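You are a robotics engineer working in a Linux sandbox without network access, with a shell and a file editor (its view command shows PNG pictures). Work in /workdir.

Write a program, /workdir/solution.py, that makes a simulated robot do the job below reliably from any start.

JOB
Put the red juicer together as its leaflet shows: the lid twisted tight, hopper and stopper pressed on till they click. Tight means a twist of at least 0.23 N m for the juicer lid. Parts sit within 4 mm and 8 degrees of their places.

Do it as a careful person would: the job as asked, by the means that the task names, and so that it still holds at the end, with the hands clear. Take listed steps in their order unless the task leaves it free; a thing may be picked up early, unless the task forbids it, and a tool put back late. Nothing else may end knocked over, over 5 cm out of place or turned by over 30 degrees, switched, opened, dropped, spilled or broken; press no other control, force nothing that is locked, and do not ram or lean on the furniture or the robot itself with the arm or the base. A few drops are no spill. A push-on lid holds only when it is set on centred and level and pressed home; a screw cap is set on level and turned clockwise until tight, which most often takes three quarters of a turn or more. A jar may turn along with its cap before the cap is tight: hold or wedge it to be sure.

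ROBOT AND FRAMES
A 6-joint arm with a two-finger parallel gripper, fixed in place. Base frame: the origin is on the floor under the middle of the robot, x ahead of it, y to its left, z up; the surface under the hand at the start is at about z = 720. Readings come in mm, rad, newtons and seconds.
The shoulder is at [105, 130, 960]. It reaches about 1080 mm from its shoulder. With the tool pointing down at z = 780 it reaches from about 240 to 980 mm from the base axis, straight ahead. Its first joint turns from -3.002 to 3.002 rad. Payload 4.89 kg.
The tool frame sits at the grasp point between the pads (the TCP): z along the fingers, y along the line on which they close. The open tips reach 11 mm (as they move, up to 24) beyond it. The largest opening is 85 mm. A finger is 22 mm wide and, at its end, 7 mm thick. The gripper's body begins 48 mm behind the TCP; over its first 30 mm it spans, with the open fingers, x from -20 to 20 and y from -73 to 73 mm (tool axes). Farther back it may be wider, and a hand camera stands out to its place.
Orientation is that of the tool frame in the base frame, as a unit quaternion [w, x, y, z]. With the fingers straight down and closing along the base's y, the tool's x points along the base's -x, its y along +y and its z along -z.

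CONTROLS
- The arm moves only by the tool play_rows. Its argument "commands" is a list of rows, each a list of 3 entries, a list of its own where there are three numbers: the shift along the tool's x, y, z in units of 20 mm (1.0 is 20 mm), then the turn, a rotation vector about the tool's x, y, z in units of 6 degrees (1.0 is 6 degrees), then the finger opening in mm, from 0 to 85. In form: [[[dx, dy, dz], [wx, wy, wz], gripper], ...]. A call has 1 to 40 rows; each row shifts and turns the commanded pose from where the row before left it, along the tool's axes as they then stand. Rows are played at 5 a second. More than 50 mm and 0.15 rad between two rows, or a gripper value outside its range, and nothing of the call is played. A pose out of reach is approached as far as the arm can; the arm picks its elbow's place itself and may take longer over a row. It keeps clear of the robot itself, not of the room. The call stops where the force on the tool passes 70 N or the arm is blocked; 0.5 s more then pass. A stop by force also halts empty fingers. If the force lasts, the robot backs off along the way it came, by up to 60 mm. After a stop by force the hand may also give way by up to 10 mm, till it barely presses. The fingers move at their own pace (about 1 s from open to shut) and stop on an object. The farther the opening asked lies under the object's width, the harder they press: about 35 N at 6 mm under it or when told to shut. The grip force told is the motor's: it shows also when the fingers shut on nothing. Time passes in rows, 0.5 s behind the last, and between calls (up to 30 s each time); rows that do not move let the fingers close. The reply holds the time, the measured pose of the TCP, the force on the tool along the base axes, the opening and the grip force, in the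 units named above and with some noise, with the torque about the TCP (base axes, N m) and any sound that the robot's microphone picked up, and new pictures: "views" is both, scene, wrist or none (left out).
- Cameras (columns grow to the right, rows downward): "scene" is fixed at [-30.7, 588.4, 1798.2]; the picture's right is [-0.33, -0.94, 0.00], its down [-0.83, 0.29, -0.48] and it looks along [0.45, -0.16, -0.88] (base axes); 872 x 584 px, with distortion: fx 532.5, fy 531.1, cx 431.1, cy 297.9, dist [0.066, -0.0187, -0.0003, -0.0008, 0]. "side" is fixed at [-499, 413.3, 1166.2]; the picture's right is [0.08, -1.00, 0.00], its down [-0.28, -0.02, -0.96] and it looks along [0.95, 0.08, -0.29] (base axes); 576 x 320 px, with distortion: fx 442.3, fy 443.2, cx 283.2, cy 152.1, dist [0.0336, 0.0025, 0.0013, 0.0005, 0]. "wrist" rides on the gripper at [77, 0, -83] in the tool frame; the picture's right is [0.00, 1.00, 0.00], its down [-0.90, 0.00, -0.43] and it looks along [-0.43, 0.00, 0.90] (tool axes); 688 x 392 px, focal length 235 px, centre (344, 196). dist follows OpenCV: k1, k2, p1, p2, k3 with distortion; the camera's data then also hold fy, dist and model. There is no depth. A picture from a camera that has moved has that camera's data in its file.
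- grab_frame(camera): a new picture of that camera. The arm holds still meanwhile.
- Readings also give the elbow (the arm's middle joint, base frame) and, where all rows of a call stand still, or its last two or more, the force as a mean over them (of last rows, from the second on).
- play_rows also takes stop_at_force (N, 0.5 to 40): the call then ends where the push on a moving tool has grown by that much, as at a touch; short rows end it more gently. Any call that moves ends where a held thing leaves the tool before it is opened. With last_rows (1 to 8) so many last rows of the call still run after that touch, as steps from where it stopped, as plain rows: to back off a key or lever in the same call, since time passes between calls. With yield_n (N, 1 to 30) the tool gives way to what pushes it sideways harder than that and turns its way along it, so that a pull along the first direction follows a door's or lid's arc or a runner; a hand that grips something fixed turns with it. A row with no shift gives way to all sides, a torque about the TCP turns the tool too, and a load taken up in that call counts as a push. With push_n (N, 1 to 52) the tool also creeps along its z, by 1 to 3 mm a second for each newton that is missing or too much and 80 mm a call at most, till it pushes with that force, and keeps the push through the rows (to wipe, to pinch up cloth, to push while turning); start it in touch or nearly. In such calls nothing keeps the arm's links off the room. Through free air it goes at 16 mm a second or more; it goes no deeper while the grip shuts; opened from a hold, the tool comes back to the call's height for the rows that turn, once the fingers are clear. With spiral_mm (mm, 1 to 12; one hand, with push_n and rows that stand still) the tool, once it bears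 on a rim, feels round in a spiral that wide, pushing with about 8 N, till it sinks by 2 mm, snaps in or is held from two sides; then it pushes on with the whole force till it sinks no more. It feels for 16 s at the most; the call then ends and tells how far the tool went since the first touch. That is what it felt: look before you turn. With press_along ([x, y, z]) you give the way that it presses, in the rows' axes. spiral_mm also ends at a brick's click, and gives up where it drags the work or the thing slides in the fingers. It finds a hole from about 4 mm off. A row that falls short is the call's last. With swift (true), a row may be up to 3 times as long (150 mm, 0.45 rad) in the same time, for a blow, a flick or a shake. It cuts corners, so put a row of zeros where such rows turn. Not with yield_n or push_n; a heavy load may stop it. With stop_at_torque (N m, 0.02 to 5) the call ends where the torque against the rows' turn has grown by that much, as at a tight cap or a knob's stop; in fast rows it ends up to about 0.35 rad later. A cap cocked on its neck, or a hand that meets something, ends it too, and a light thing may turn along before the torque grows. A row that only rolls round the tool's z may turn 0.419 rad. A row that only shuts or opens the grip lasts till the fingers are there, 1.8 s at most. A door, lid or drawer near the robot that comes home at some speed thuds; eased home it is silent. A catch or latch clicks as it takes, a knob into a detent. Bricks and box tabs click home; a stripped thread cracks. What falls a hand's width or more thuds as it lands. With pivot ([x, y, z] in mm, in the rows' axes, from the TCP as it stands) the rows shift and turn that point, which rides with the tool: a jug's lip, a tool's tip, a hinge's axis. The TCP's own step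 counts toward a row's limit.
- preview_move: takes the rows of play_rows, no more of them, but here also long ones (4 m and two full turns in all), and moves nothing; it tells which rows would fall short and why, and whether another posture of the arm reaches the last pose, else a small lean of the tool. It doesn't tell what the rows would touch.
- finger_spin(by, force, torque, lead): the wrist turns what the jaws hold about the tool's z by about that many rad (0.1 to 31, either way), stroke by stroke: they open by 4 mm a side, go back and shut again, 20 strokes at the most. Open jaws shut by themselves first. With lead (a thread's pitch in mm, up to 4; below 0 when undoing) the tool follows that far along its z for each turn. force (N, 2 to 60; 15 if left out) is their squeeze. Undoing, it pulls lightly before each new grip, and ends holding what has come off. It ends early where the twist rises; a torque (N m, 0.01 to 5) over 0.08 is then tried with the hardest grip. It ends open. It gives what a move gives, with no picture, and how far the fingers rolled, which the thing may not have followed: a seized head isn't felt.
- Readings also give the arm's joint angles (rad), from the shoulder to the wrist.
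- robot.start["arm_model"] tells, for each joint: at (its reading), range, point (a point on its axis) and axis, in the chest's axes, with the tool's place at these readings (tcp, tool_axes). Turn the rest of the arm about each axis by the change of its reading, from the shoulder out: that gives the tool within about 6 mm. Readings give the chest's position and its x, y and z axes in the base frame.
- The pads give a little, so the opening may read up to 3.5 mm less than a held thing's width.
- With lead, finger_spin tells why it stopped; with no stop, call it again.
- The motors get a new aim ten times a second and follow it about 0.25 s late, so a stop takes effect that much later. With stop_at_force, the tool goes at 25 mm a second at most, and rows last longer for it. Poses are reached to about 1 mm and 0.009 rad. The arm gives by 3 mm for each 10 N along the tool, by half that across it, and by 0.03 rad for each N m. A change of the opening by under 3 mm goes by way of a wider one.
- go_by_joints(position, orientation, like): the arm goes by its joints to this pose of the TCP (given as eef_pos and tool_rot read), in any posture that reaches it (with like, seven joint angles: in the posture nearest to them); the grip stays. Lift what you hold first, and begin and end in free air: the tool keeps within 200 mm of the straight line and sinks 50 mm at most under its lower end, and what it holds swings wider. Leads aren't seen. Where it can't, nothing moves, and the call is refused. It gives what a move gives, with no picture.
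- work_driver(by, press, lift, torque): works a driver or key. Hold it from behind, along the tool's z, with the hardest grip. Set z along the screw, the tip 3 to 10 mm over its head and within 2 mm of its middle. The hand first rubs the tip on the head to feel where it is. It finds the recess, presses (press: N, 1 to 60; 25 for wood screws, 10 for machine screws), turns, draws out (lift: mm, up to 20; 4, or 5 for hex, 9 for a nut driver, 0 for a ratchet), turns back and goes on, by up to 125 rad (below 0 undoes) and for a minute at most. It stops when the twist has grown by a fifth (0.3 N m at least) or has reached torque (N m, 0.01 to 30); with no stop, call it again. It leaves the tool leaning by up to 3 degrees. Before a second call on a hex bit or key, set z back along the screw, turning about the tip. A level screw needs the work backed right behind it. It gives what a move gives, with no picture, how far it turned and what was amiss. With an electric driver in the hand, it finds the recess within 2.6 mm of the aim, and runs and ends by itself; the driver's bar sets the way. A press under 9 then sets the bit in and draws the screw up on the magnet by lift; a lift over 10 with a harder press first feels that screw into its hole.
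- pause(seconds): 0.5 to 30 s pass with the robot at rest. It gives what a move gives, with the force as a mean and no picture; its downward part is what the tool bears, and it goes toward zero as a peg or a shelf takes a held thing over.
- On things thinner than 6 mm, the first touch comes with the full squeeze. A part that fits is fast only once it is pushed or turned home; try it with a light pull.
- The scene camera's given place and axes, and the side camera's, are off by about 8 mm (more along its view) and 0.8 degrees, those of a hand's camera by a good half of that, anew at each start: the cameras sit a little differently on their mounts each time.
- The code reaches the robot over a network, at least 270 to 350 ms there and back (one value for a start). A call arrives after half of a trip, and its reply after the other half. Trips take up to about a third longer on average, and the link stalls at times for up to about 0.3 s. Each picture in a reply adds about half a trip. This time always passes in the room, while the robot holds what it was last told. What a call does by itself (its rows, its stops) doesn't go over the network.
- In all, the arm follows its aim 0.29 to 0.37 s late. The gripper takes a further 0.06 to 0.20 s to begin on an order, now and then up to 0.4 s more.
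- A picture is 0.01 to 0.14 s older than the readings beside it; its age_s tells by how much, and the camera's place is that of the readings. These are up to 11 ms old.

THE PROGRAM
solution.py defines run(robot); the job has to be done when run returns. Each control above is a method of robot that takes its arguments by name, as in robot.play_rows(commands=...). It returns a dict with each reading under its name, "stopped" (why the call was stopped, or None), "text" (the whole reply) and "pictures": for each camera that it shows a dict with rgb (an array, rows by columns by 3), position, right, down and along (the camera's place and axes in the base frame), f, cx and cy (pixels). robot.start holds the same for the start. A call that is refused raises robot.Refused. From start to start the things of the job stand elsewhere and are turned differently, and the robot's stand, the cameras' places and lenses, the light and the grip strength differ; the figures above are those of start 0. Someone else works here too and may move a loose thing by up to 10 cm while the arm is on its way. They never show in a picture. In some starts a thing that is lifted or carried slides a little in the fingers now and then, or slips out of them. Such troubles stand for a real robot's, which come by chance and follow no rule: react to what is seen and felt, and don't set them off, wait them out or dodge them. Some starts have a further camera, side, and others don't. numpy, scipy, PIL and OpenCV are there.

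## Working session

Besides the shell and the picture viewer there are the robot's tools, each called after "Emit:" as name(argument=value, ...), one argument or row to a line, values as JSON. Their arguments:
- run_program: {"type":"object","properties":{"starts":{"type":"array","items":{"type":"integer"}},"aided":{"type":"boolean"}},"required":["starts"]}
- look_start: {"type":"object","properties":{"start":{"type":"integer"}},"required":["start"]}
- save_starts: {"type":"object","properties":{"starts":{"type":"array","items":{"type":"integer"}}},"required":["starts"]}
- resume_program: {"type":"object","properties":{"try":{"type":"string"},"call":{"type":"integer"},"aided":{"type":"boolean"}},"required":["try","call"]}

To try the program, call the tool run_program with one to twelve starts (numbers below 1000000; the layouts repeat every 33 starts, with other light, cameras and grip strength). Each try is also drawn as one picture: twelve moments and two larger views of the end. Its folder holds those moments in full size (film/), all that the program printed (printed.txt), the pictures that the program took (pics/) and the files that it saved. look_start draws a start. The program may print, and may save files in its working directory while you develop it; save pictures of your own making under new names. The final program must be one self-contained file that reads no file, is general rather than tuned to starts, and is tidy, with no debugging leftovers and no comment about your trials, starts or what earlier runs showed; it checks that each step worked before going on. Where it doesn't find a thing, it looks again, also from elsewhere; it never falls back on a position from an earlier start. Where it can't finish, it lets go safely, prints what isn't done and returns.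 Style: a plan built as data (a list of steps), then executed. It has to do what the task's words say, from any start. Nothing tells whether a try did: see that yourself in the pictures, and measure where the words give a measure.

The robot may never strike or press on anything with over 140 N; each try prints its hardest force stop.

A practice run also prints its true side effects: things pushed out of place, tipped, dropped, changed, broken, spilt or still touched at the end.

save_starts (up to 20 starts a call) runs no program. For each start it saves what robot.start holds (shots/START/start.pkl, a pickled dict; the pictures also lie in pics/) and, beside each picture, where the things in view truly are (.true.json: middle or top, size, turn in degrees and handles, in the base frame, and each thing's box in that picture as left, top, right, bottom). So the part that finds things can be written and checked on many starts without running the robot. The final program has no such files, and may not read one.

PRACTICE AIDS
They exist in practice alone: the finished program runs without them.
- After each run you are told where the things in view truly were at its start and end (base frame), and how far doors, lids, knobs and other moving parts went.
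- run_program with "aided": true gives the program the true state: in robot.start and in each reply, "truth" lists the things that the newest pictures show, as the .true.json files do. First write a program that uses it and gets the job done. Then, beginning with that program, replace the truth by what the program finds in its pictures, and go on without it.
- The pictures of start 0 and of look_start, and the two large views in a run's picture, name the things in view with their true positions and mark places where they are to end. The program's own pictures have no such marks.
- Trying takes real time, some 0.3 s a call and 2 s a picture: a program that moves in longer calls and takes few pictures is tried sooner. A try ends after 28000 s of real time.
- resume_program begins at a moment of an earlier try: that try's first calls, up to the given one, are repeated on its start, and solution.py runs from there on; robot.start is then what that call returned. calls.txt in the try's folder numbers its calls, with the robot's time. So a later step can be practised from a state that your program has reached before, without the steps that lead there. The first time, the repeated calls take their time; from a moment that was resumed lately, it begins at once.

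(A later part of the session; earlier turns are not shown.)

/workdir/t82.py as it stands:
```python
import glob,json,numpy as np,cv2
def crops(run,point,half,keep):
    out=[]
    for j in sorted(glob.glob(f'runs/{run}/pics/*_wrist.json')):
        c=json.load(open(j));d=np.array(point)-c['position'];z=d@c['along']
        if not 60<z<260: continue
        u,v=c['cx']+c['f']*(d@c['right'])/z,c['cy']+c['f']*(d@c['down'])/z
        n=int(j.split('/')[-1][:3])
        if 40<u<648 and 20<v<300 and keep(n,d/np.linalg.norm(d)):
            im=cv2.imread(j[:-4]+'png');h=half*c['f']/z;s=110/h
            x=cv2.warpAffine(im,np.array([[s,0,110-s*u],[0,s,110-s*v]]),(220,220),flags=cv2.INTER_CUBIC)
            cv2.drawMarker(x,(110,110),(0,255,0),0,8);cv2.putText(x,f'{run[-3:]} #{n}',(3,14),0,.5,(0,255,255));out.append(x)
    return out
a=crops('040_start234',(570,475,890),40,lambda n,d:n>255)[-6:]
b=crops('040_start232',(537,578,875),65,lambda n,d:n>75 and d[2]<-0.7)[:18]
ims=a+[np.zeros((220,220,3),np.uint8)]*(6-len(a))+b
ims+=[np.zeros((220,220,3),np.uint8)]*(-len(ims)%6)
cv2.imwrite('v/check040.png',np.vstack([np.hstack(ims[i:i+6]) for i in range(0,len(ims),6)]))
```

View /workdir/v/mid040.png

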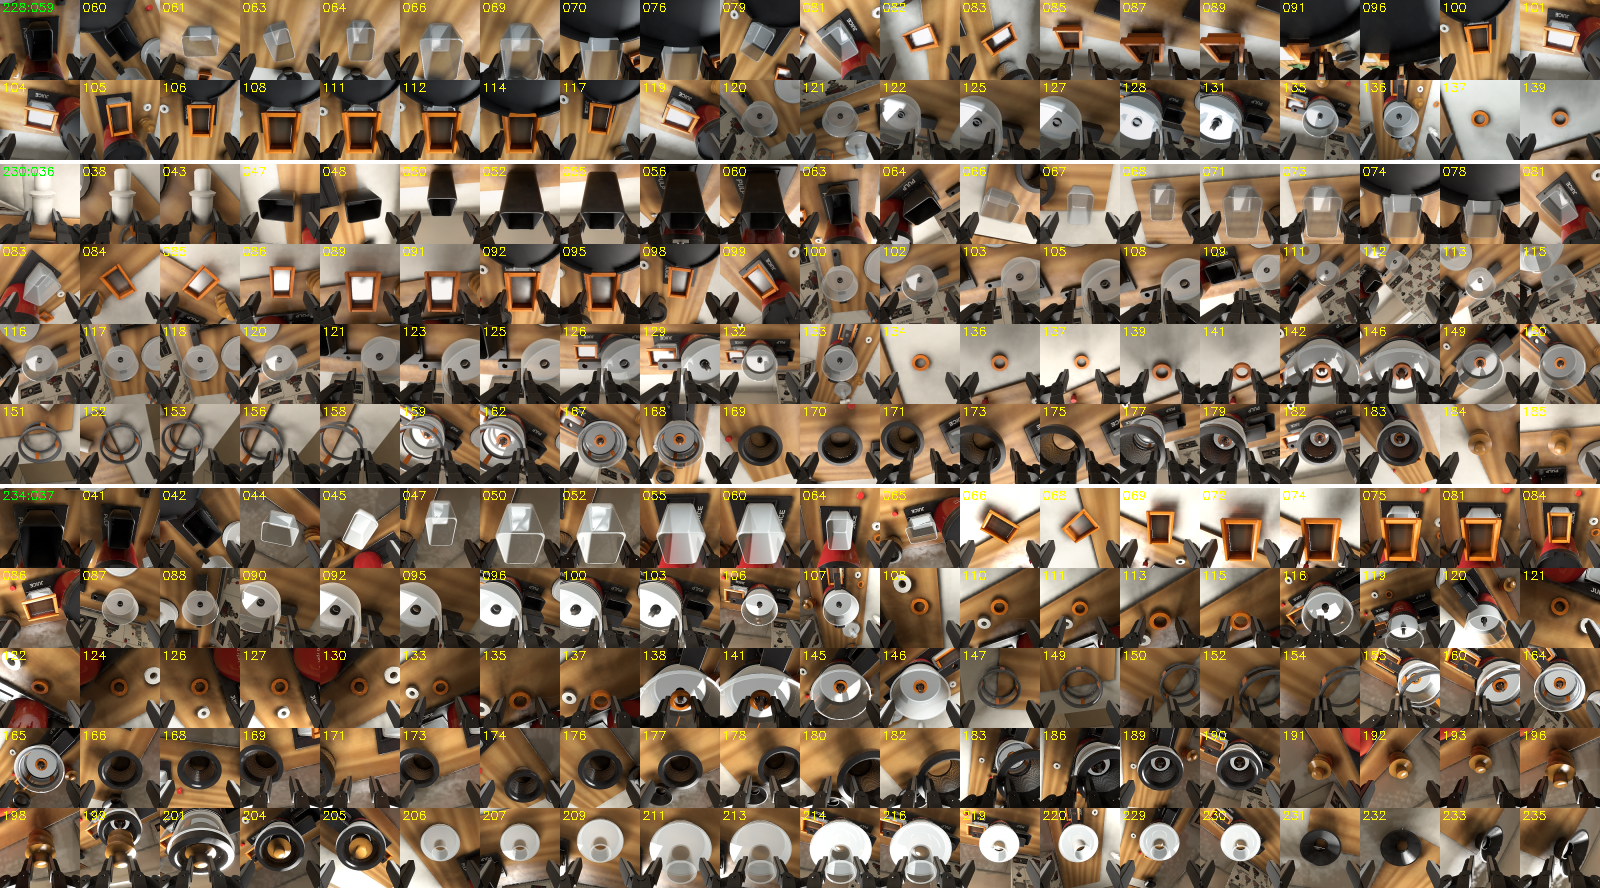

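Emit:
run_program(
  starts=[237,238,239,240,241,242,243,244,245,246,247,248],
  aided=false,
)

```text
start 237: the program ran to its end; ended at 832 s after 214 calls; force stops 0; side effects: none; picture: runs/041_start237/film.png
truly, at the start (base frame, mm): juice jug middle [822.0, 474.0, 772.0], turned -134.0 degrees; pulp cup middle [914.0, 86.0, 772.0], turned -122.0 degrees; froth sieve middle [750.0, 89.0, 739.0], turned 163.0 degrees; juicer bowl middle [470.0, 736.0, 762.0], turned -45.0 degrees; hub seal middle [510.0, 184.0, 725.0], turned -90.0 degrees; wiper frame middle [255.0, 728.0, 754.0], turned -55.0 degrees; strainer cone middle [964.0, 356.0, 764.0], turned -100.0 degrees; juicer auger middle [518.0, 282.0, 759.0], turned 14.0 degrees; food pusher middle [511.0, 436.0, 772.0], turned -54.0 degrees; juicer lid middle [346.0, 516.0, 770.0], turned 68.0 degrees; feed hopper middle [1063.0, 219.0, 748.0], turned -2.0 degrees; drip stopper middle [446.0, 351.0, 731.0], turned -29.0 degrees; packing ring middle [617.0, 306.0, 733.0], turned 135.0 degrees
truly, at the end (base frame, mm): juice jug middle [722.0, 392.0, 782.0], turned -45.0 degrees; pulp cup middle [561.0, 553.0, 782.0], turned 136.0 degrees; froth sieve middle [721.0, 393.0, 825.0], turned -44.0 degrees; juicer bowl middle [644.0, 471.0, 897.0], turned -44.0 degrees; hub seal middle [642.0, 472.0, 873.0], turned -89.0 degrees; wiper frame middle [642.0, 472.0, 894.0], turned -78.0 degrees; strainer cone middle [642.0, 473.0, 905.0], turned -116.0 degrees; juicer auger middle [642.0, 473.0, 912.0], turned 16.0 degrees; food pusher middle [642.0, 473.0, 1003.0], turned -55.0 degrees; juicer lid middle [642.0, 472.0, 961.0], turned -21.0 degrees; feed hopper middle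 [642.0, 472.0, 1012.0], turned -8.0 degrees; drip stopper middle [711.0, 405.0, 886.0], turned 47.0 degrees
The juicer is put together.

start 238: the program ran to its end; ended at 814 s after 232 calls; force stops 0; side effects: none; picture: runs/041_start238/film.png
truly, at the start (base frame, mm): juice jug middle [431.0, 300.0, 770.0], turned -152.0 degrees; pulp cup middle [582.0, 158.0, 771.0], turned -141.0 degrees; froth sieve middle [519.0, 242.0, 739.0], turned -76.0 degrees; juicer bowl middle [329.0, 807.0, 762.0], turned -45.0 degrees; hub seal middle [312.0, 665.0, 733.0], turned -97.0 degrees; wiper frame middle [118.0, 805.0, 754.0], turned 128.0 degrees; strainer cone middle [766.0, 426.0, 765.0], turned 21.0 degrees; juicer auger middle [287.0, 357.0, 754.0], turned -127.0 degrees; food pusher middle [614.0, 586.0, 772.0], turned 120.0 degrees; juicer lid middle [158.0, 592.0, 770.0], turned -12.0 degrees; feed hopper middle [851.0, 191.0, 747.0], turned -26.0 degrees; drip stopper middle [240.0, 503.0, 731.0], turned 126.0 degrees; packing ring middle [476.0, 377.0, 733.0], turned 135.0 degrees; juicer base middle [501.0, 543.0, 815.0], turned -45.0 degrees; oak board middle [469.0, 525.0, 724.0], turned -45.0 degrees
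truly, at the end (base frame, mm): juice jug middle [581.0, 462.0, 782.0], turned 135.0 degrees; pulp cup middle [418.0, 625.0, 782.0], turned 135.0 degrees; froth sieve middle [581.0, 462.0, 825.0], turned 135.0 degrees; juicer bowl middle [502.0, 541.0, 897.0], turned -46.0 degrees; hub seal middle [500.0, 542.0, 873.0], turned -97.0 degrees; wiper frame middle [501.0, 544.0, 894.0], turned 131.0 degrees; strainer cone middle [501.0, 543.0, 905.0], turned 23.0 degrees; juicer auger middle [501.0, 543.0, 912.0], turned -156.0 degrees; food pusher middle [501.0, 543.0, 1003.0], turned 134.0 degrees; juicer lid middle [501.0, 543.0, 961.0], turned -99.0 degrees; feed hopper middle [501.0, 543.0, 1012.0], turned 4.0 degrees; drip stopper middle [568.0, 474.0, 886.0], turned 171.0 degrees
the arm was stopped on its way (stopped in row 12: the held thing left the tool; the commanded pose is now the measured one)
The juicer is put together.

start 239: the program ran to its end; ended at 746 s after 206 calls; force stops 0; side effects: none; picture: runs/041_start239/film.png
truly, at the start (base frame, mm): juice jug middle [728.0, -320.0, 772.0], turned -90.0 degrees; pulp cup middle [650.0, -466.0, 772.0], turned 129.0 degrees; froth sieve middle [633.0, -270.0, 739.0], turned -90.0 degrees; juicer bowl middle [853.0, 238.0, 762.0], turned -90.0 degrees; hub seal middle [613.0, -95.0, 733.0], turned -2.0 degrees; wiper frame middle [687.0, 408.0, 754.0], turned 51.0 degrees; strainer cone middle [959.0, -107.0, 757.0], turned -124.0 degrees; juicer auger middle [526.0, 17.0, 754.0], turned 31.0 degrees; food pusher middle [556.0, -261.0, 764.0], turned 121.0 degrees; juicer lid middle [595.0, 154.0, 770.0], turned 84.0 degrees; feed hopper middle [893.0, -502.0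, 750.0], turned 16.0 degrees; drip stopper middle [545.0, -156.0, 731.0], turned -109.0 degrees
truly, at the end (base frame, mm): juice jug middle [788.0, -184.0, 782.0], turned -90.0 degrees; pulp cup middle [789.0, 46.0, 782.0], turned 90.0 degrees; froth sieve middle [788.0, -184.0, 825.0], turned -90.0 degrees; juicer bowl middle [788.0, -72.0, 897.0], turned -89.0 degrees; hub seal middle [788.0, -70.0, 873.0], turned 0.0 degrees; wiper frame middle [789.0, -71.0, 894.0], turned 49.0 degrees; strainer cone middle [788.0, -70.0, 905.0], turned -122.0 degrees; juicer auger middle [788.0, -70.0, 912.0], turned 31.0 degrees; food pusher middle [787.0, -70.0, 1003.0], turned 122.0 degrees; juicer lid middle [788.0, -70.0, 962.0], turned -4.0 degrees; feed hopper middle [788.0, -70.0, 1012.0], turned 16.0 degrees; drip stopper middle [789.0, -166.0, 886.0], turned -18.0 degrees
The juicer is put together.

start 240: the program ran to its end; ended at 866 s after 237 calls; force stops 0; side effects: none; picture: runs/041_start240/film.png
truly, at the start (base frame, mm): juice jug middle [610.0, 396.0, 772.0], turned 79.0 degrees; pulp cup middle [754.0, 262.0, 772.0], turned -137.0 degrees; froth sieve middle [301.0, 526.0, 739.0], turned -133.0 degrees; juicer bowl middle [261.0, 872.0, 762.0], turned -47.0 degrees; hub seal middle [382.0, 437.0, 733.0], turned -128.0 degrees; wiper frame middle [48.0, 796.0, 754.0], turned -160.0 degrees; strainer cone middle [765.0, 505.0, 762.0], turned -139.0 degrees; juicer auger middle [596.0, 670.0, 758.0], turned -56.0 degrees; food pusher middle [274.0, 711.0, 772.0], turned 147.0 degrees; juicer lid middle [157.0, 673.0, 770.0], turned 135.0 degrees; feed hopper middle [674.0, 596.0, 746.0], turned -48.0 degrees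; drip stopper middle [375.0, 503.0, 739.0], turned 114.0 degrees; juicer base middle [465.0, 578.0, 815.0], turned -45.0 degrees; packing ring middle [441.0, 412.0, 733.0], turned 135.0 degrees; oak board middle [433.0, 561.0, 724.0], turned -45.0 degrees
truly, at the end (base frame, mm): juice jug middle [548.0, 497.0, 782.0], turned 135.0 degrees; pulp cup middle [384.0, 661.0, 782.0], turned 135.0 degrees; froth sieve middle [547.0, 498.0, 825.0], turned 135.0 degrees; juicer bowl middle [466.0, 577.0, 897.0], turned -45.0 degrees; hub seal middle [464.0, 580.0, 873.0], turned -128.0 degrees; wiper frame middle [466.0, 578.0, 894.0], turned -161.0 degrees; strainer cone middle [465.0, 579.0, 905.0], turned -137.0 degrees; juicer auger middle [465.0, 578.0, 912.0], turned -55.0 degrees; food pusher middle [464.0, 578.0, 1003.0], turned 144.0 degrees; juicer lid middle [464.0, 579.0, 961.0], turned 45.0 degrees; feed hopper middle [464.0, 579.0, 1012.0], turned -47.0 degrees; drip stopper middle [532.0, 511.0, 886.0], turned 172.0 degrees
the arm was stopped on its way (stopped in row 35: the held thing left the tool; the commanded pose is now the measured one)
The juicer is put together.

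start 241: the program ran to its end; ended at 858 s after 242 calls; force stops 0; side effects: none; picture: runs/041_start241/film.png
truly, at the start (base frame, mm): juice jug middle [568.0, 190.0, 768.0], turned -175.0 degrees; pulp cup middle [763.0, 125.0, 772.0], turned 133.0 degrees; froth sieve middle [385.0, 462.0, 739.0], turned 48.0 degrees; juicer bowl middle [435.0, 771.0, 762.0], turned -45.0 degrees; hub seal middle [714.0, 642.0, 725.0], turned 157.0 degrees; wiper frame middle [234.0, 853.0, 754.0], turned 23.0 degrees; strainer cone middle [708.0, 258.0, 765.0], turned 120.0 degrees; juicer auger middle [472.0, 297.0, 754.0], turned -106.0 degrees; food pusher middle [544.0, 381.0, 772.0], turned 138.0 degrees; juicer lid middle [301.0, 668.0, 770.0], turned -174.0 degrees; feed hopper middle [858.0, 474.0, 746.0], turned -82.0 degrees; drip stopper middle [322.0, 492.0, 731.0], turned 158.0 degrees; packing ring middle [582.0, 342.0, 733.0], turned 135.0 degrees; juicer base middle [607.0, 508.0, 815.0], turned -45.0 degrees; oak board middle [575.0, 490.0, 724.0], turned -45.0 degrees
truly, at the end (base frame, mm): juice jug middle [688.0, 426.0, 782.0], turned 135.0 degrees; pulp cup middle [524.0, 589.0, 782.0], turned 135.0 degrees; froth sieve middle [688.0, 427.0, 825.0], turned -44.0 degrees; juicer bowl middle [607.0, 507.0, 897.0], turned -45.0 degrees; hub seal middle [606.0, 509.0, 873.0], turned 157.0 degrees; wiper frame middle [607.0, 507.0, 894.0], turned 16.0 degrees; strainer cone middle [605.0, 508.0, 905.0], turned 121.0 degrees; juicer auger middle [606.0, 508.0, 912.0], turned -106.0 degrees; food pusher middle [606.0, 508.0, 1003.0], turned 138.0 degrees; juicer lid middle [606.0, 508.0, 961.0], turned 97.0 degrees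; feed hopper middle [606.0, 508.0, 1012.0], turned -83.0 degrees; drip stopper middle [673.0, 440.0, 886.0], turned -154.0 degrees
the fingers missed the hub seal
The juicer is put together.

start 242: the program ran to its end; ended at 844 s after 234 calls; force stops 0; side effects: none; picture: runs/041_start242/film.png
truly, at the start (base frame, mm): juice jug middle [735.0, 47.0, 772.0], turned -35.0 degrees; pulp cup middle [779.0, 160.0, 772.0], turned -117.0 degrees; froth sieve middle [547.0, 94.0, 731.0], turned 133.0 degrees; juicer bowl middle [435.0, 701.0, 762.0], turned -45.0 degrees; hub seal middle [448.0, 307.0, 732.0], turned 128.0 degrees; wiper frame middle [214.0, 627.0, 754.0], turned 40.0 degrees; strainer cone middle [920.0, 448.0, 757.0], turned 96.0 degrees; juicer auger middle [333.0, 399.0, 759.0], turned -129.0 degrees; food pusher middle [773.0, 556.0, 741.0], turned -36.0 degrees; juicer lid middle [345.0, 564.0, 770.0], turned -45.0 degrees; feed hopper middle [963.0, 188.0, 750.0], turned 56.0 degrees; drip stopper middle [581.0, 206.0, 739.0], turned -148.0 degrees
truly, at the end (base frame, mm): juice jug middle [689.0, 354.0, 782.0], turned -45.0 degrees; pulp cup middle [527.0, 517.0, 782.0], turned 135.0 degrees; froth sieve middle [689.0, 354.0, 825.0], turned 135.0 degrees; juicer bowl middle [608.0, 435.0, 897.0], turned -44.0 degrees; hub seal middle [607.0, 437.0, 873.0], turned 126.0 degrees; wiper frame middle [608.0, 437.0, 894.0], turned 44.0 degrees; strainer cone middle [607.0, 437.0, 905.0], turned 101.0 degrees; juicer auger middle [607.0, 437.0, 912.0], turned -159.0 degrees; food pusher middle [607.0, 437.0, 1003.0], turned -63.0 degrees; juicer lid middle [607.0, 437.0, 961.0], turned -131.0 degrees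; feed hopper middle [607.0, 437.0, 1012.0], turned 56.0 degrees; drip stopper middle [676.0, 370.0, 886.0], turned -85.0 degrees
The juicer is put together.

start 243: the program ran to its end; ended at 768 s after 220 calls; force stops 0; side effects: none; picture: runs/041_start243/film.png
truly, at the start (base frame, mm): juice jug middle [796.0, 380.0, 772.0], turned -41.0 degrees; pulp cup middle [706.0, 181.0, 772.0], turned -171.0 degrees; froth sieve middle [498.0, 301.0, 736.0], turned 74.0 degrees; juicer bowl middle [400.0, 807.0, 762.0], turned -45.0 degrees; hub seal middle [385.0, 559.0, 733.0], turned -97.0 degrees; wiper frame middle [152.0, 711.0, 754.0], turned 40.0 degrees; strainer cone middle [855.0, 482.0, 762.0], turned -40.0 degrees; juicer auger middle [363.0, 416.0, 754.0], turned -73.0 degrees; food pusher middle [316.0, 515.0, 772.0], turned 152.0 degrees; juicer lid middle [310.0, 670.0, 770.0], turned -45.0 degrees; feed hopper middle [1008.0, 321.0, 746.0], turned 15.0 degrees; drip stopper middle [748.0, 505.0, 739.0], turned 68.0 degrees
truly, at the end (base frame, mm): juice jug middle [652.0, 462.0, 782.0], turned -45.0 degrees; pulp cup middle [490.0, 623.0, 782.0], turned 135.0 degrees; froth sieve middle [653.0, 462.0, 825.0], turned -45.0 degrees; juicer bowl middle [573.0, 541.0, 897.0], turned -44.0 degrees; hub seal middle [572.0, 543.0, 873.0], turned -102.0 degrees; wiper frame middle [572.0, 542.0, 894.0], turned 40.0 degrees; strainer cone middle [572.0, 542.0, 905.0], turned -41.0 degrees; juicer auger middle [571.0, 543.0, 912.0], turned -93.0 degrees; food pusher middle [571.0, 543.0, 1003.0], turned 151.0 degrees; juicer lid middle [571.0, 543.0, 962.0], turned -133.0 degrees; feed hopper middle [571.0, 543.0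, 1012.0], turned 16.0 degrees
The juicer is put together.

start 244: the program ran to its end; ended at 953 s after 236 calls; force stops 0; side effects: none; picture: runs/041_start244/film.png
truly, at the start (base frame, mm): juice jug middle [725.0, 232.0, 772.0], turned -90.0 degrees; pulp cup middle [866.0, 114.0, 772.0], turned -134.0 degrees; froth sieve middle [714.0, 88.0, 739.0], turned 131.0 degrees; juicer bowl middle [400.0, 736.0, 762.0], turned -45.0 degrees; hub seal middle [398.0, 378.0, 733.0], turned -134.0 degrees; wiper frame middle [178.0, 771.0, 754.0], turned -130.0 degrees; strainer cone middle [808.0, 334.0, 765.0], turned -45.0 degrees; juicer auger middle [429.0, 310.0, 759.0], turned 53.0 degrees; food pusher middle [323.0, 664.0, 772.0], turned -14.0 degrees; juicer lid middle [233.0, 526.0, 770.0], turned 48.0 degrees; feed hopper middle [945.0, 253.0, 750.0], turned 145.0 degrees; drip stopper middle [305.0, 457.0, 739.0], turned -122.0 degrees; packing ring middle [547.0, 306.0, 733.0], turned 135.0 degrees; juicer base middle [571.0, 472.0, 815.0], turned -45.0 degrees
truly, at the end (base frame, mm): juice jug middle [653.0, 391.0, 782.0], turned 135.0 degrees; pulp cup middle [489.0, 553.0, 782.0], turned 135.0 degrees; froth sieve middle [653.0, 393.0, 825.0], turned 135.0 degrees; juicer bowl middle [573.0, 471.0, 897.0], turned -46.0 degrees; hub seal middle [571.0, 472.0, 873.0], turned -127.0 degrees; wiper frame middle [571.0, 473.0, 894.0], turned -130.0 degrees; strainer cone middle [571.0, 472.0, 905.0], turned -46.0 degrees; juicer auger middle [571.0, 472.0, 912.0], turned 64.0 degrees; food pusher middle [571.0, 473.0, 1003.0], turned 140.0 degrees; juicer lid middle [572.0, 472.0, 961.0], turned -41.0 degrees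; feed hopper middle [572.0, 472.0, 1012.0], turned 147.0 degrees; drip stopper middle [639.0, 403.0, 886.0], turned -62.0 degrees
the arm was stopped on its way (stopped in row 34: the held thing left the tool; the commanded pose is now the measured one)
the arm was stopped on its way (stopped in row 19: the held thing left the tool; the commanded pose is now the measured one)
the arm was stopped on its way (stopped in row 8: the held thing left the tool; the commanded pose is now the measured one)
The juicer is put together.

start 245: the program ran to its end; ended at 929 s after 269 calls; force stops 0; side effects: none; picture: runs/041_start245/film.png
truly, at the start (base frame, mm): juice jug middle [431.0, 422.0, 772.0], turned -101.0 degrees; pulp cup middle [878.0, 319.0, 772.0], turned 35.0 degrees; froth sieve middle [512.0, 177.0, 731.0], turned 146.0 degrees; juicer bowl middle [400.0, 736.0, 762.0], turned -45.0 degrees; hub seal middle [654.0, 630.0, 725.0], turned -70.0 degrees; wiper frame middle [186.0, 800.0, 754.0], turned -39.0 degrees; strainer cone middle [795.0, 460.0, 763.0], turned -137.0 degrees; juicer auger middle [174.0, 638.0, 762.0], turned 89.0 degrees; food pusher middle [246.0, 435.0, 764.0], turned -115.0 degrees; juicer lid middle [310.0, 600.0, 770.0], turned -45.0 degrees; feed hopper middle [936.0, 216.0, 750.0], turned -57.0 degrees; drip stopper middle [702.0, 172.0, 739.0], turned 17.0 degrees; juicer base middle [571.0, 472.0, 815.0], turned -45.0 degrees; packing ring middle [547.0, 306.0, 733.0], turned 135.0 degrees; oak board middle [540.0, 455.0, 724.0], turned -45.0 degrees
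truly, at the end (base frame, mm): juice jug middle [653.0, 391.0, 782.0], turned 135.0 degrees; pulp cup middle [490.0, 554.0, 782.0], turned -45.0 degrees; froth sieve middle [653.0, 391.0, 825.0], turned 135.0 degrees; juicer bowl middle [573.0, 470.0, 897.0], turned -45.0 degrees; hub seal middle [571.0, 472.0, 873.0], turned -67.0 degrees; wiper frame middle [573.0, 471.0, 894.0], turned -93.0 degrees; strainer cone middle [571.0, 472.0, 905.0], turned -136.0 degrees; juicer auger middle [572.0, 472.0, 912.0], turned 75.0 degrees; food pusher middle [571.0, 471.0, 1003.0], turned -115.0 degrees; juicer lid middle [571.0, 472.0, 962.0], turned -132.0 degrees; feed hopper middle [571.0, 472.0, 1012.0], turned -58.0 degrees; drip stopper middle [640.0, 404.0, 886.0], turned 122.0 degrees
the pulp cup has slipped out
the bowl is no longer where it was
the wiper frame has slipped out
The juicer is put together.

start 246: the program ran to its end; ended at 852 s after 244 calls; force stops 0; side effects: none; picture: runs/041_start246/film.png
truly, at the start (base frame, mm): juice jug middle [862.0, 488.0, 769.0], turned 65.0 degrees; pulp cup middle [859.0, 108.0, 772.0], turned -82.0 degrees; froth sieve middle [731.0, 144.0, 739.0], turned 18.0 degrees; juicer bowl middle [470.0, 736.0, 762.0], turned -45.0 degrees; hub seal middle [503.0, 211.0, 725.0], turned -180.0 degrees; wiper frame middle [260.0, 782.0, 754.0], turned -49.0 degrees; strainer cone middle [829.0, 281.0, 765.0], turned 16.0 degrees; juicer auger middle [409.0, 430.0, 762.0], turned 117.0 degrees; food pusher middle [713.0, 573.0, 772.0], turned 121.0 degrees; juicer lid middle [361.0, 624.0, 770.0], turned -48.0 degrees; feed hopper middle [1045.0, 252.0, 750.0], turned 53.0 degrees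; drip stopper middle [590.0, 339.0, 739.0], turned 116.0 degrees; packing ring middle [617.0, 306.0, 733.0], turned 135.0 degrees; juicer base middle [642.0, 472.0, 815.0], turned -45.0 degrees
truly, at the end (base frame, mm): juice jug middle [723.0, 392.0, 782.0], turned 135.0 degrees; pulp cup middle [561.0, 553.0, 782.0], turned 135.0 degrees; froth sieve middle [722.0, 393.0, 825.0], turned 135.0 degrees; juicer bowl middle [644.0, 471.0, 897.0], turned -44.0 degrees; hub seal middle [643.0, 472.0, 873.0], turned -177.0 degrees; wiper frame middle [643.0, 471.0, 894.0], turned -44.0 degrees; strainer cone middle [643.0, 472.0, 905.0], turned 18.0 degrees; juicer auger middle [642.0, 472.0, 912.0], turned 126.0 degrees; food pusher middle [642.0, 471.0, 1003.0], turned 121.0 degrees; juicer lid middle [642.0, 472.0, 962.0], turned -135.0 degrees; feed hopper middle [642.0, 472.0, 1012.0], turned 53.0 degrees; drip stopper middle [711.0, 405.0, 886.0], turned 117.0 degrees
The juicer is put together.

start 247: the program ran to its end; ended at 802 s after 224 calls; force stops 0; side effects: none; picture: runs/041_start247/film.png
truly, at the start (base frame, mm): juice jug middle [742.0, 586.0, 770.0], turned 117.0 degrees; pulp cup middle [675.0, 221.0, 772.0], turned -72.0 degrees; froth sieve middle [731.0, 428.0, 739.0], turned 166.0 degrees; juicer bowl middle [364.0, 842.0, 762.0], turned -45.0 degrees; hub seal middle [237.0, 488.0, 725.0], turned 95.0 degrees; wiper frame middle [122.0, 878.0, 754.0], turned 31.0 degrees; strainer cone middle [943.0, 429.0, 757.0], turned -137.0 degrees; juicer auger middle [284.0, 418.0, 754.0], turned 94.0 degrees; food pusher middle [444.0, 434.0, 772.0], turned 102.0 degrees; juicer lid middle [175.0, 669.0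, 770.0], turned 173.0 degrees; feed hopper middle [847.0, 320.0, 750.0], turned -123.0 degrees; drip stopper middle [405.0, 364.0, 731.0], turned -138.0 degrees
truly, at the end (base frame, mm): juice jug middle [617.0, 496.0, 782.0], turned 135.0 degrees; pulp cup middle [454.0, 659.0, 782.0], turned 135.0 degrees; froth sieve middle [616.0, 495.0, 825.0], turned -45.0 degrees; juicer bowl middle [537.0, 577.0, 897.0], turned -44.0 degrees; hub seal middle [536.0, 579.0, 873.0], turned 97.0 degrees; wiper frame middle [536.0, 578.0, 894.0], turned 33.0 degrees; strainer cone middle [536.0, 578.0, 905.0], turned -135.0 degrees; juicer auger middle [536.0, 578.0, 912.0], turned 85.0 degrees; food pusher middle [536.0, 578.0, 1003.0], turned 117.0 degrees; juicer lid middle [536.0, 579.0, 962.0], turned 87.0 degrees; feed hopper middle [536.0, 579.0, 1012.0], turned -107.0 degrees; drip stopper middle [604.0, 512.0, 886.0], turned -62.0 degrees
The juicer is put together.

start 248: the program ran to its end; ended at 945 s after 262 calls; force stops 0; side effects: none; picture: runs/041_start248/film.png
truly, at the start (base frame, mm): juice jug middle [723.0, 328.0, 772.0], turned 73.0 degrees; pulp cup middle [802.0, 119.0, 772.0], turned -172.0 degrees; froth sieve middle [553.0, 211.0, 739.0], turned -44.0 degrees; juicer bowl middle [364.0, 771.0, 762.0], turned -45.0 degrees; hub seal middle [307.0, 428.0, 729.0], turned -80.0 degrees; wiper frame middle [82.0, 773.0, 753.0], turned -170.0 degrees; strainer cone middle [737.0, 548.0, 761.0], turned 99.0 degrees; juicer auger middle [199.0, 469.0, 754.0], turned 87.0 degrees; food pusher middle [462.0, 378.0, 772.0], turned 58.0 degrees; juicer lid middle [274.0, 635.0, 770.0], turned -45.0 degrees; feed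 hopper middle [967.0, 292.0, 747.0], turned -91.0 degrees; drip stopper middle [829.0, 433.0, 731.0], turned 163.0 degrees
truly, at the end (base frame, mm): juice jug middle [617.0, 426.0, 782.0], turned -45.0 degrees; pulp cup middle [454.0, 588.0, 782.0], turned 134.0 degrees; froth sieve middle [616.0, 427.0, 825.0], turned 135.0 degrees; juicer bowl middle [536.0, 506.0, 897.0], turned -45.0 degrees; hub seal middle [535.0, 507.0, 873.0], turned -68.0 degrees; wiper frame middle [535.0, 508.0, 894.0], turned -176.0 degrees; strainer cone middle [536.0, 508.0, 905.0], turned 100.0 degrees; juicer auger middle [536.0, 508.0, 912.0], turned 86.0 degrees; food pusher middle [534.0, 507.0, 1003.0], turned 58.0 degrees; juicer lid middle [535.0, 508.0, 961.0], turned -135.0 degrees; feed hopper middle [535.0, 508.0, 1012.0], turned -92.0 degrees; drip stopper middle [603.0, 440.0, 886.0], turned -107.0 degrees
the arm was stopped on its way (stopped in row 12: the held thing left the tool; the commanded pose is now the measured one)
the arm was stopped on its way (stopped in row 15: the held thing left the tool; the commanded pose is now the measured one)
the juice jug is no longer where it was
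the juice jug is no longer where it was
The juicer is put together.
```

```bash
cd /workdir && cmp solution.py runs/041_start248/solution.py && echo same-as-tested && cp solution.py solution_safe.py; cat > t87.py <<'E'
import glob,numpy as np,cv2
src=open('t82.py').read().split('a=crops')[0];exec(src)
a=crops('041_start243',(640,475,890),40,lambda n,d:n>220)[-6:]
cv2.imwrite('v/stop243.png',np.hstack(a))
for name,runs in (('A',(238,240,241)),('B',(244,245,248))):
  rows=[]
  for run in runs:
    fs=sorted(glob.glob(f'runs/041_start{run}/pics/*_wrist.png'))[16:];ims=[]
    for f in fs:
        x=cv2.resize(cv2.imread(f)[60:340,204:484],(80,80),interpolation=cv2.INTER_AREA);cv2.putText(x,(f'{run}:' if not ims else '')+f.split('/')[-1][:3],(2,11),0,.4,(0,255,255) if ims else (0,255,0));ims.append(x)
    ims+=[0*ims[0]]*(-len(ims)%22)
    rows+=[np.hstack(ims[i:i+22]) for i in range(0,len(ims),22)]+[np.full((5,1760,3),255,np.uint8)]
  cv2.imwrite(f'v/slips041{name}.png',np.vstack(rows))
E
python3 t87.py; grep -n "open(\|pickle\|truth\|imwrite\|sleep" solution.py
```

```text
same-as-tested
```

View /workdir/v/stop243.png

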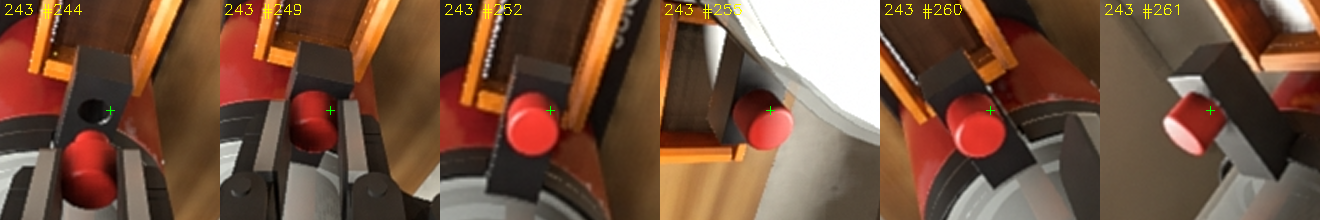

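View /workdir/v/slips041A.png

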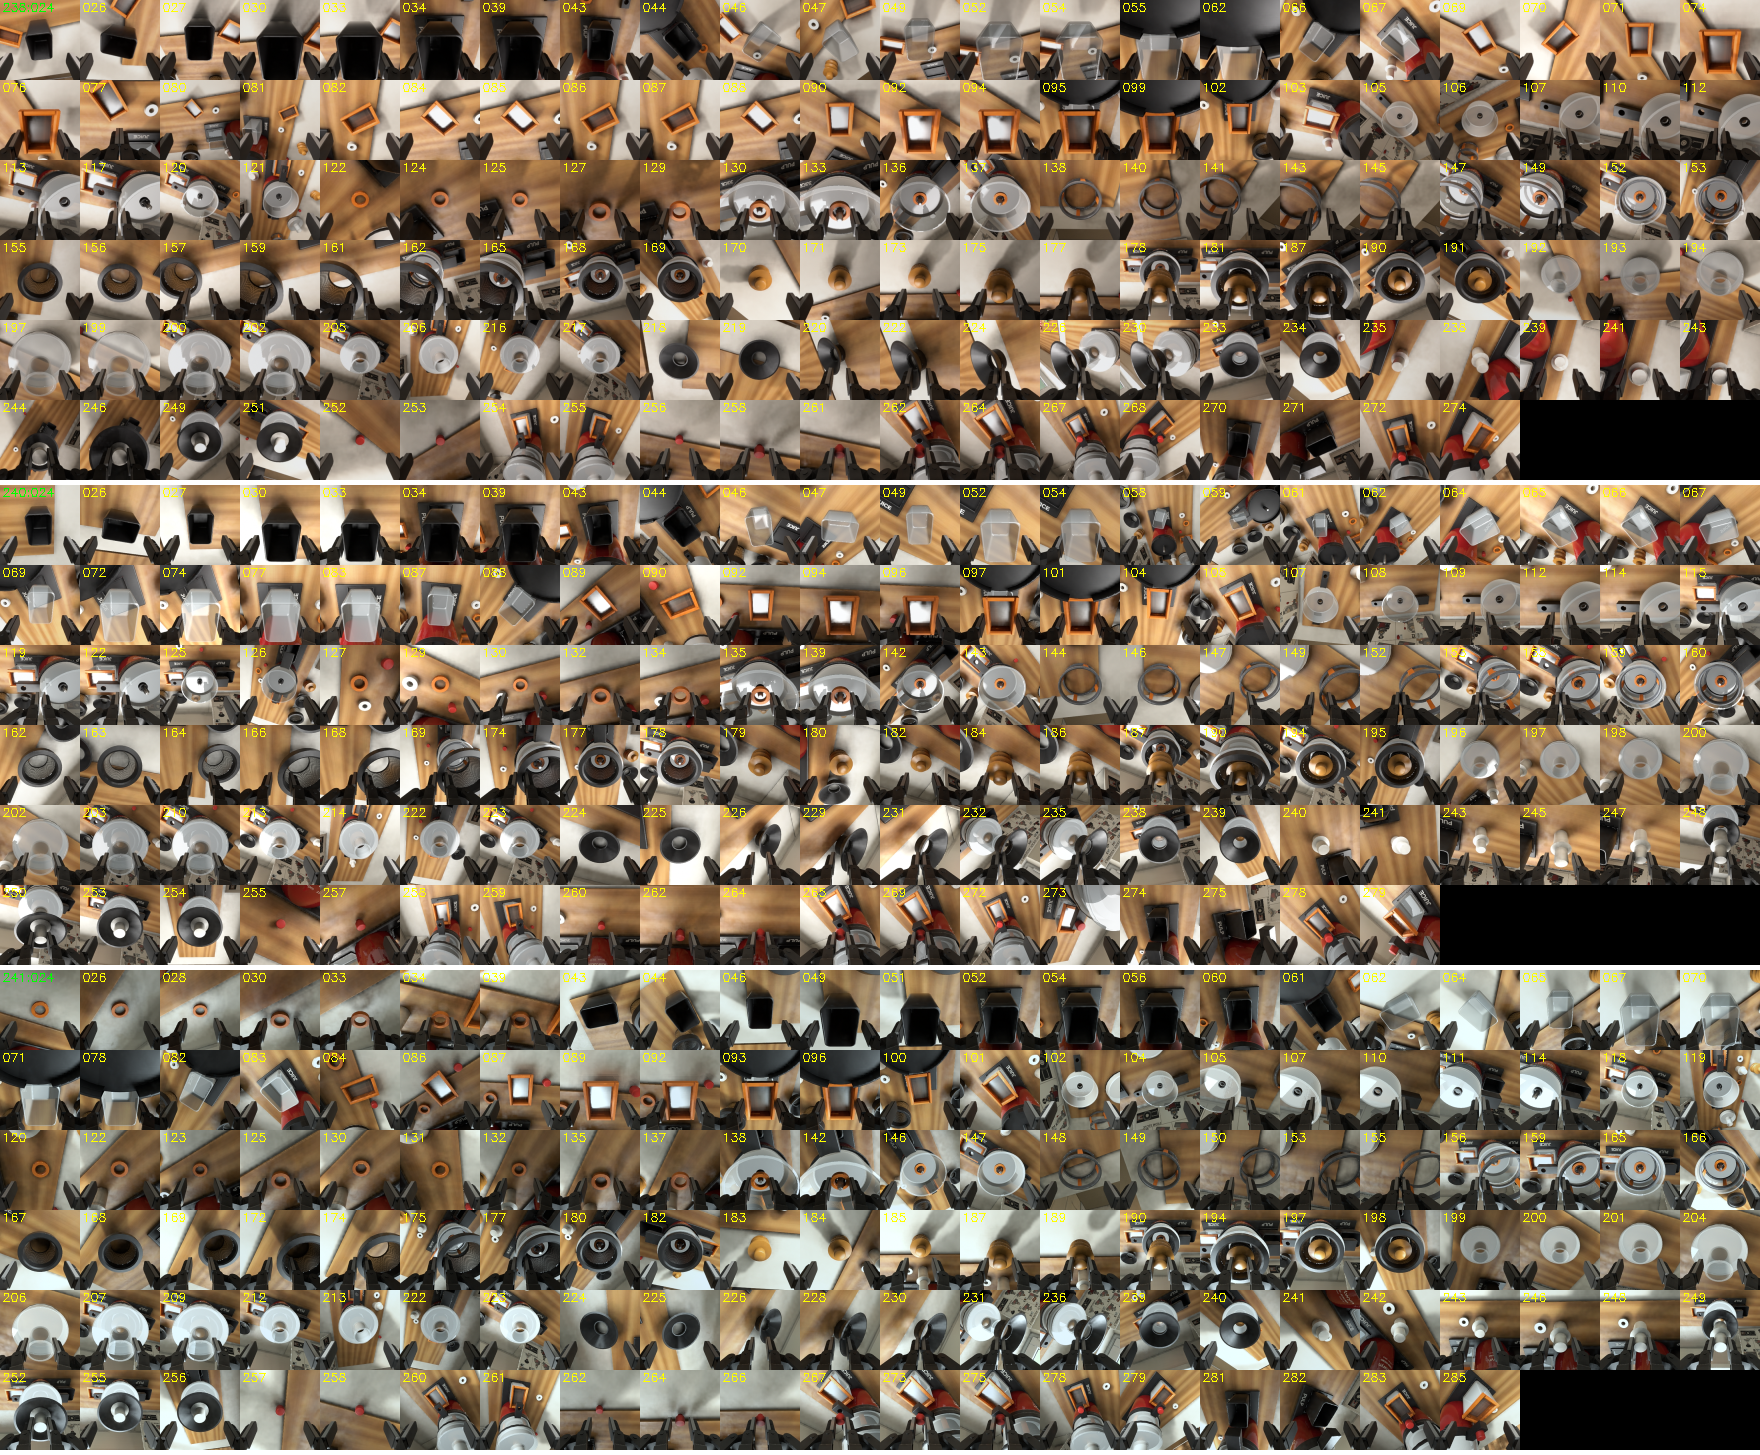

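View /workdir/v/slips041B.png

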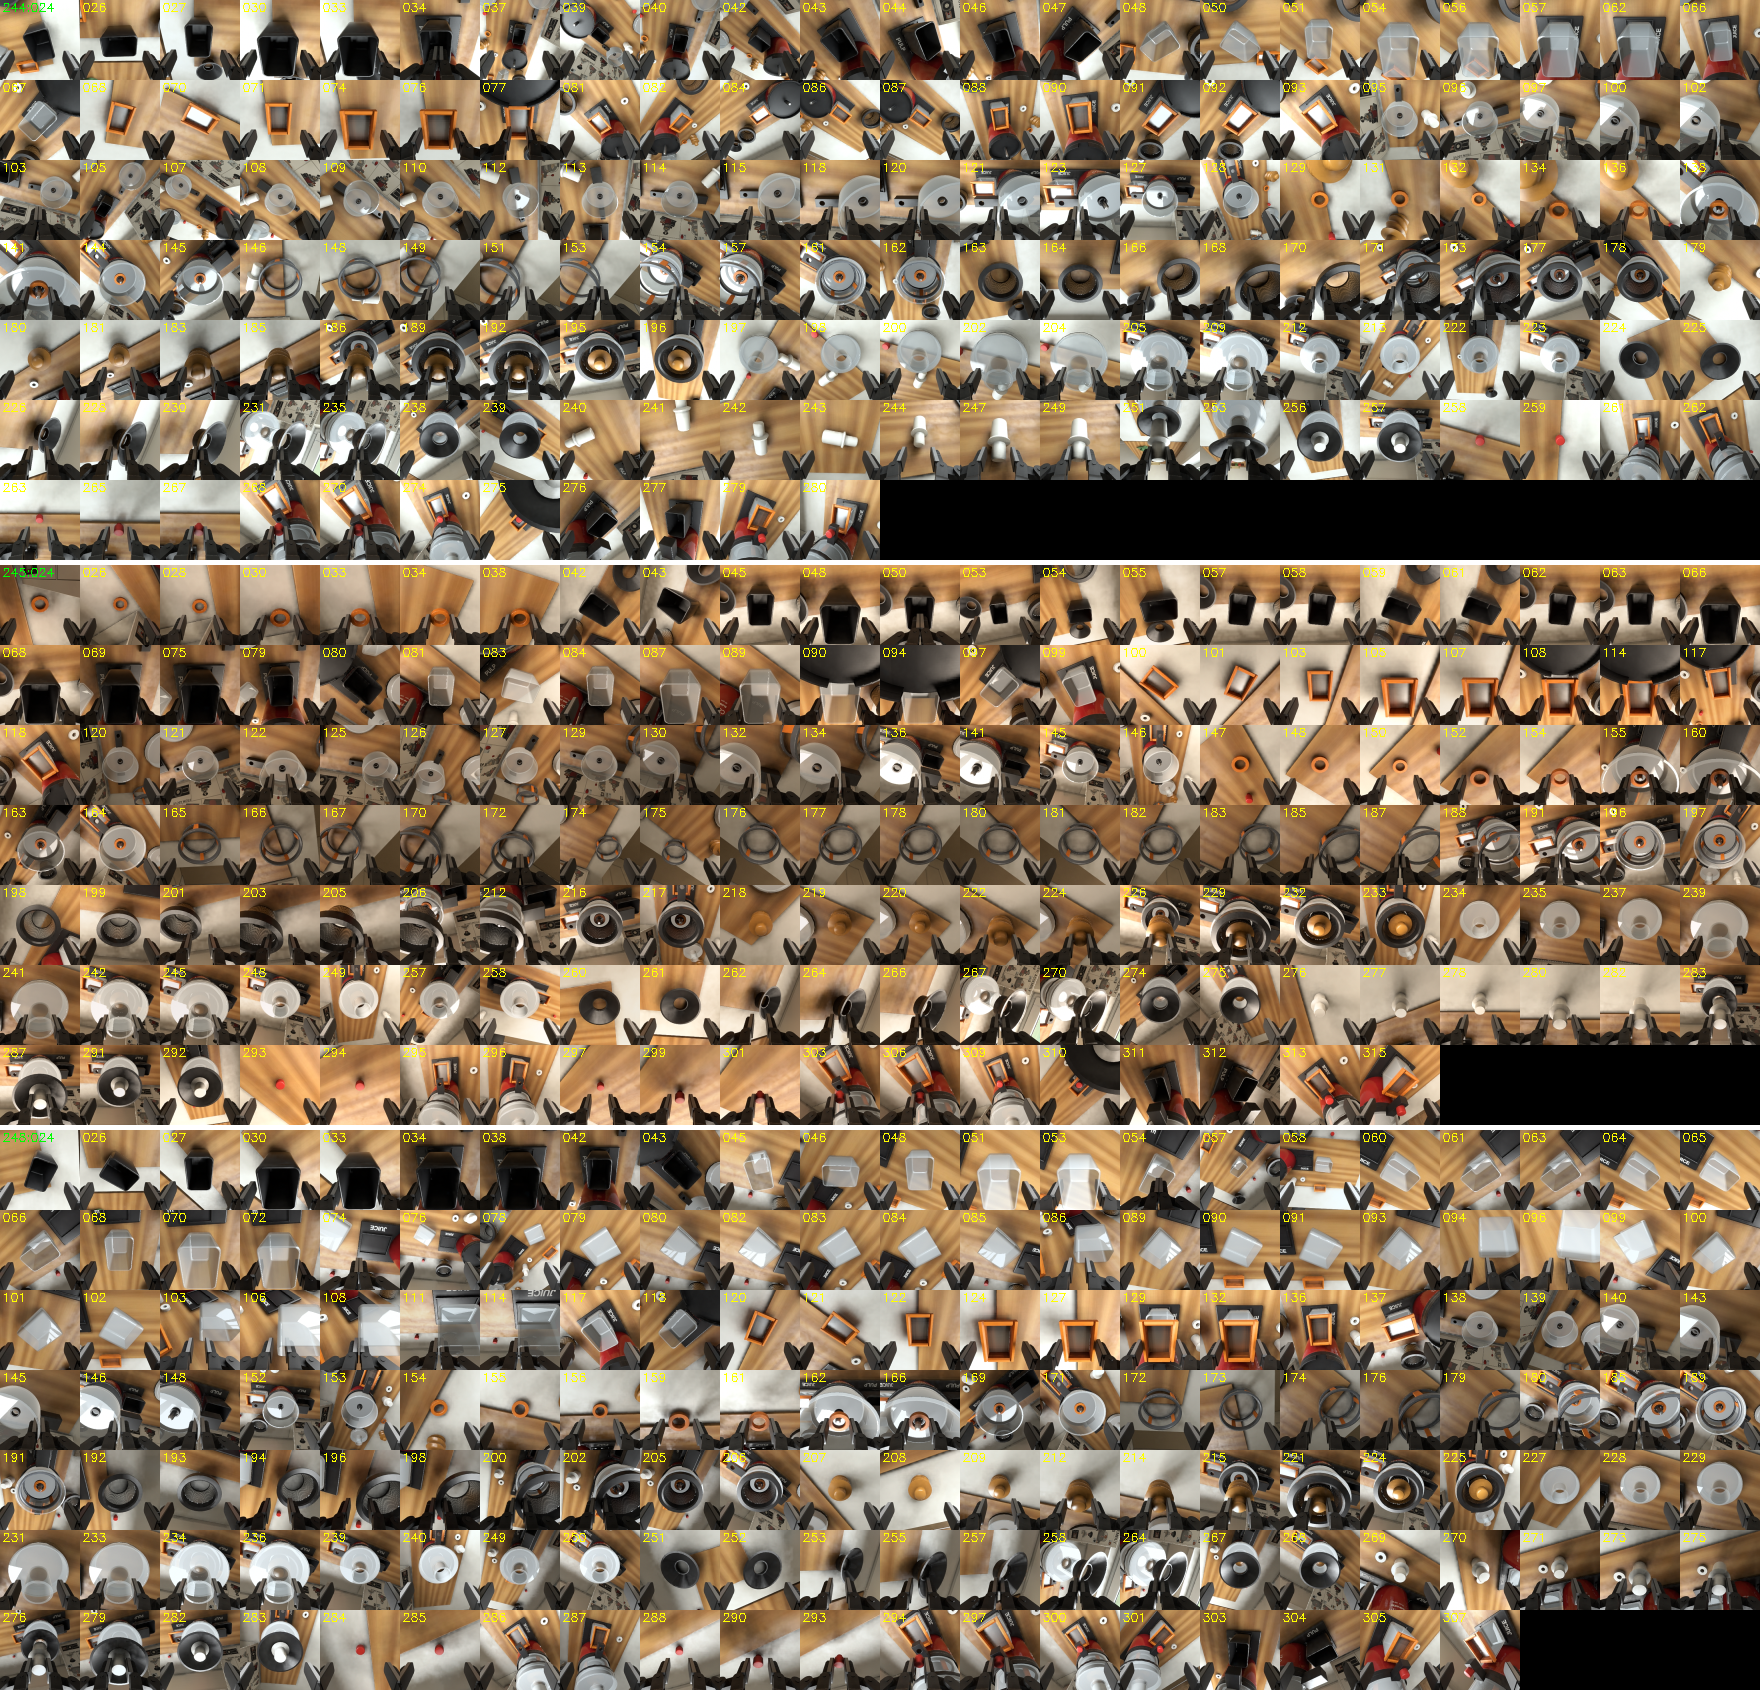

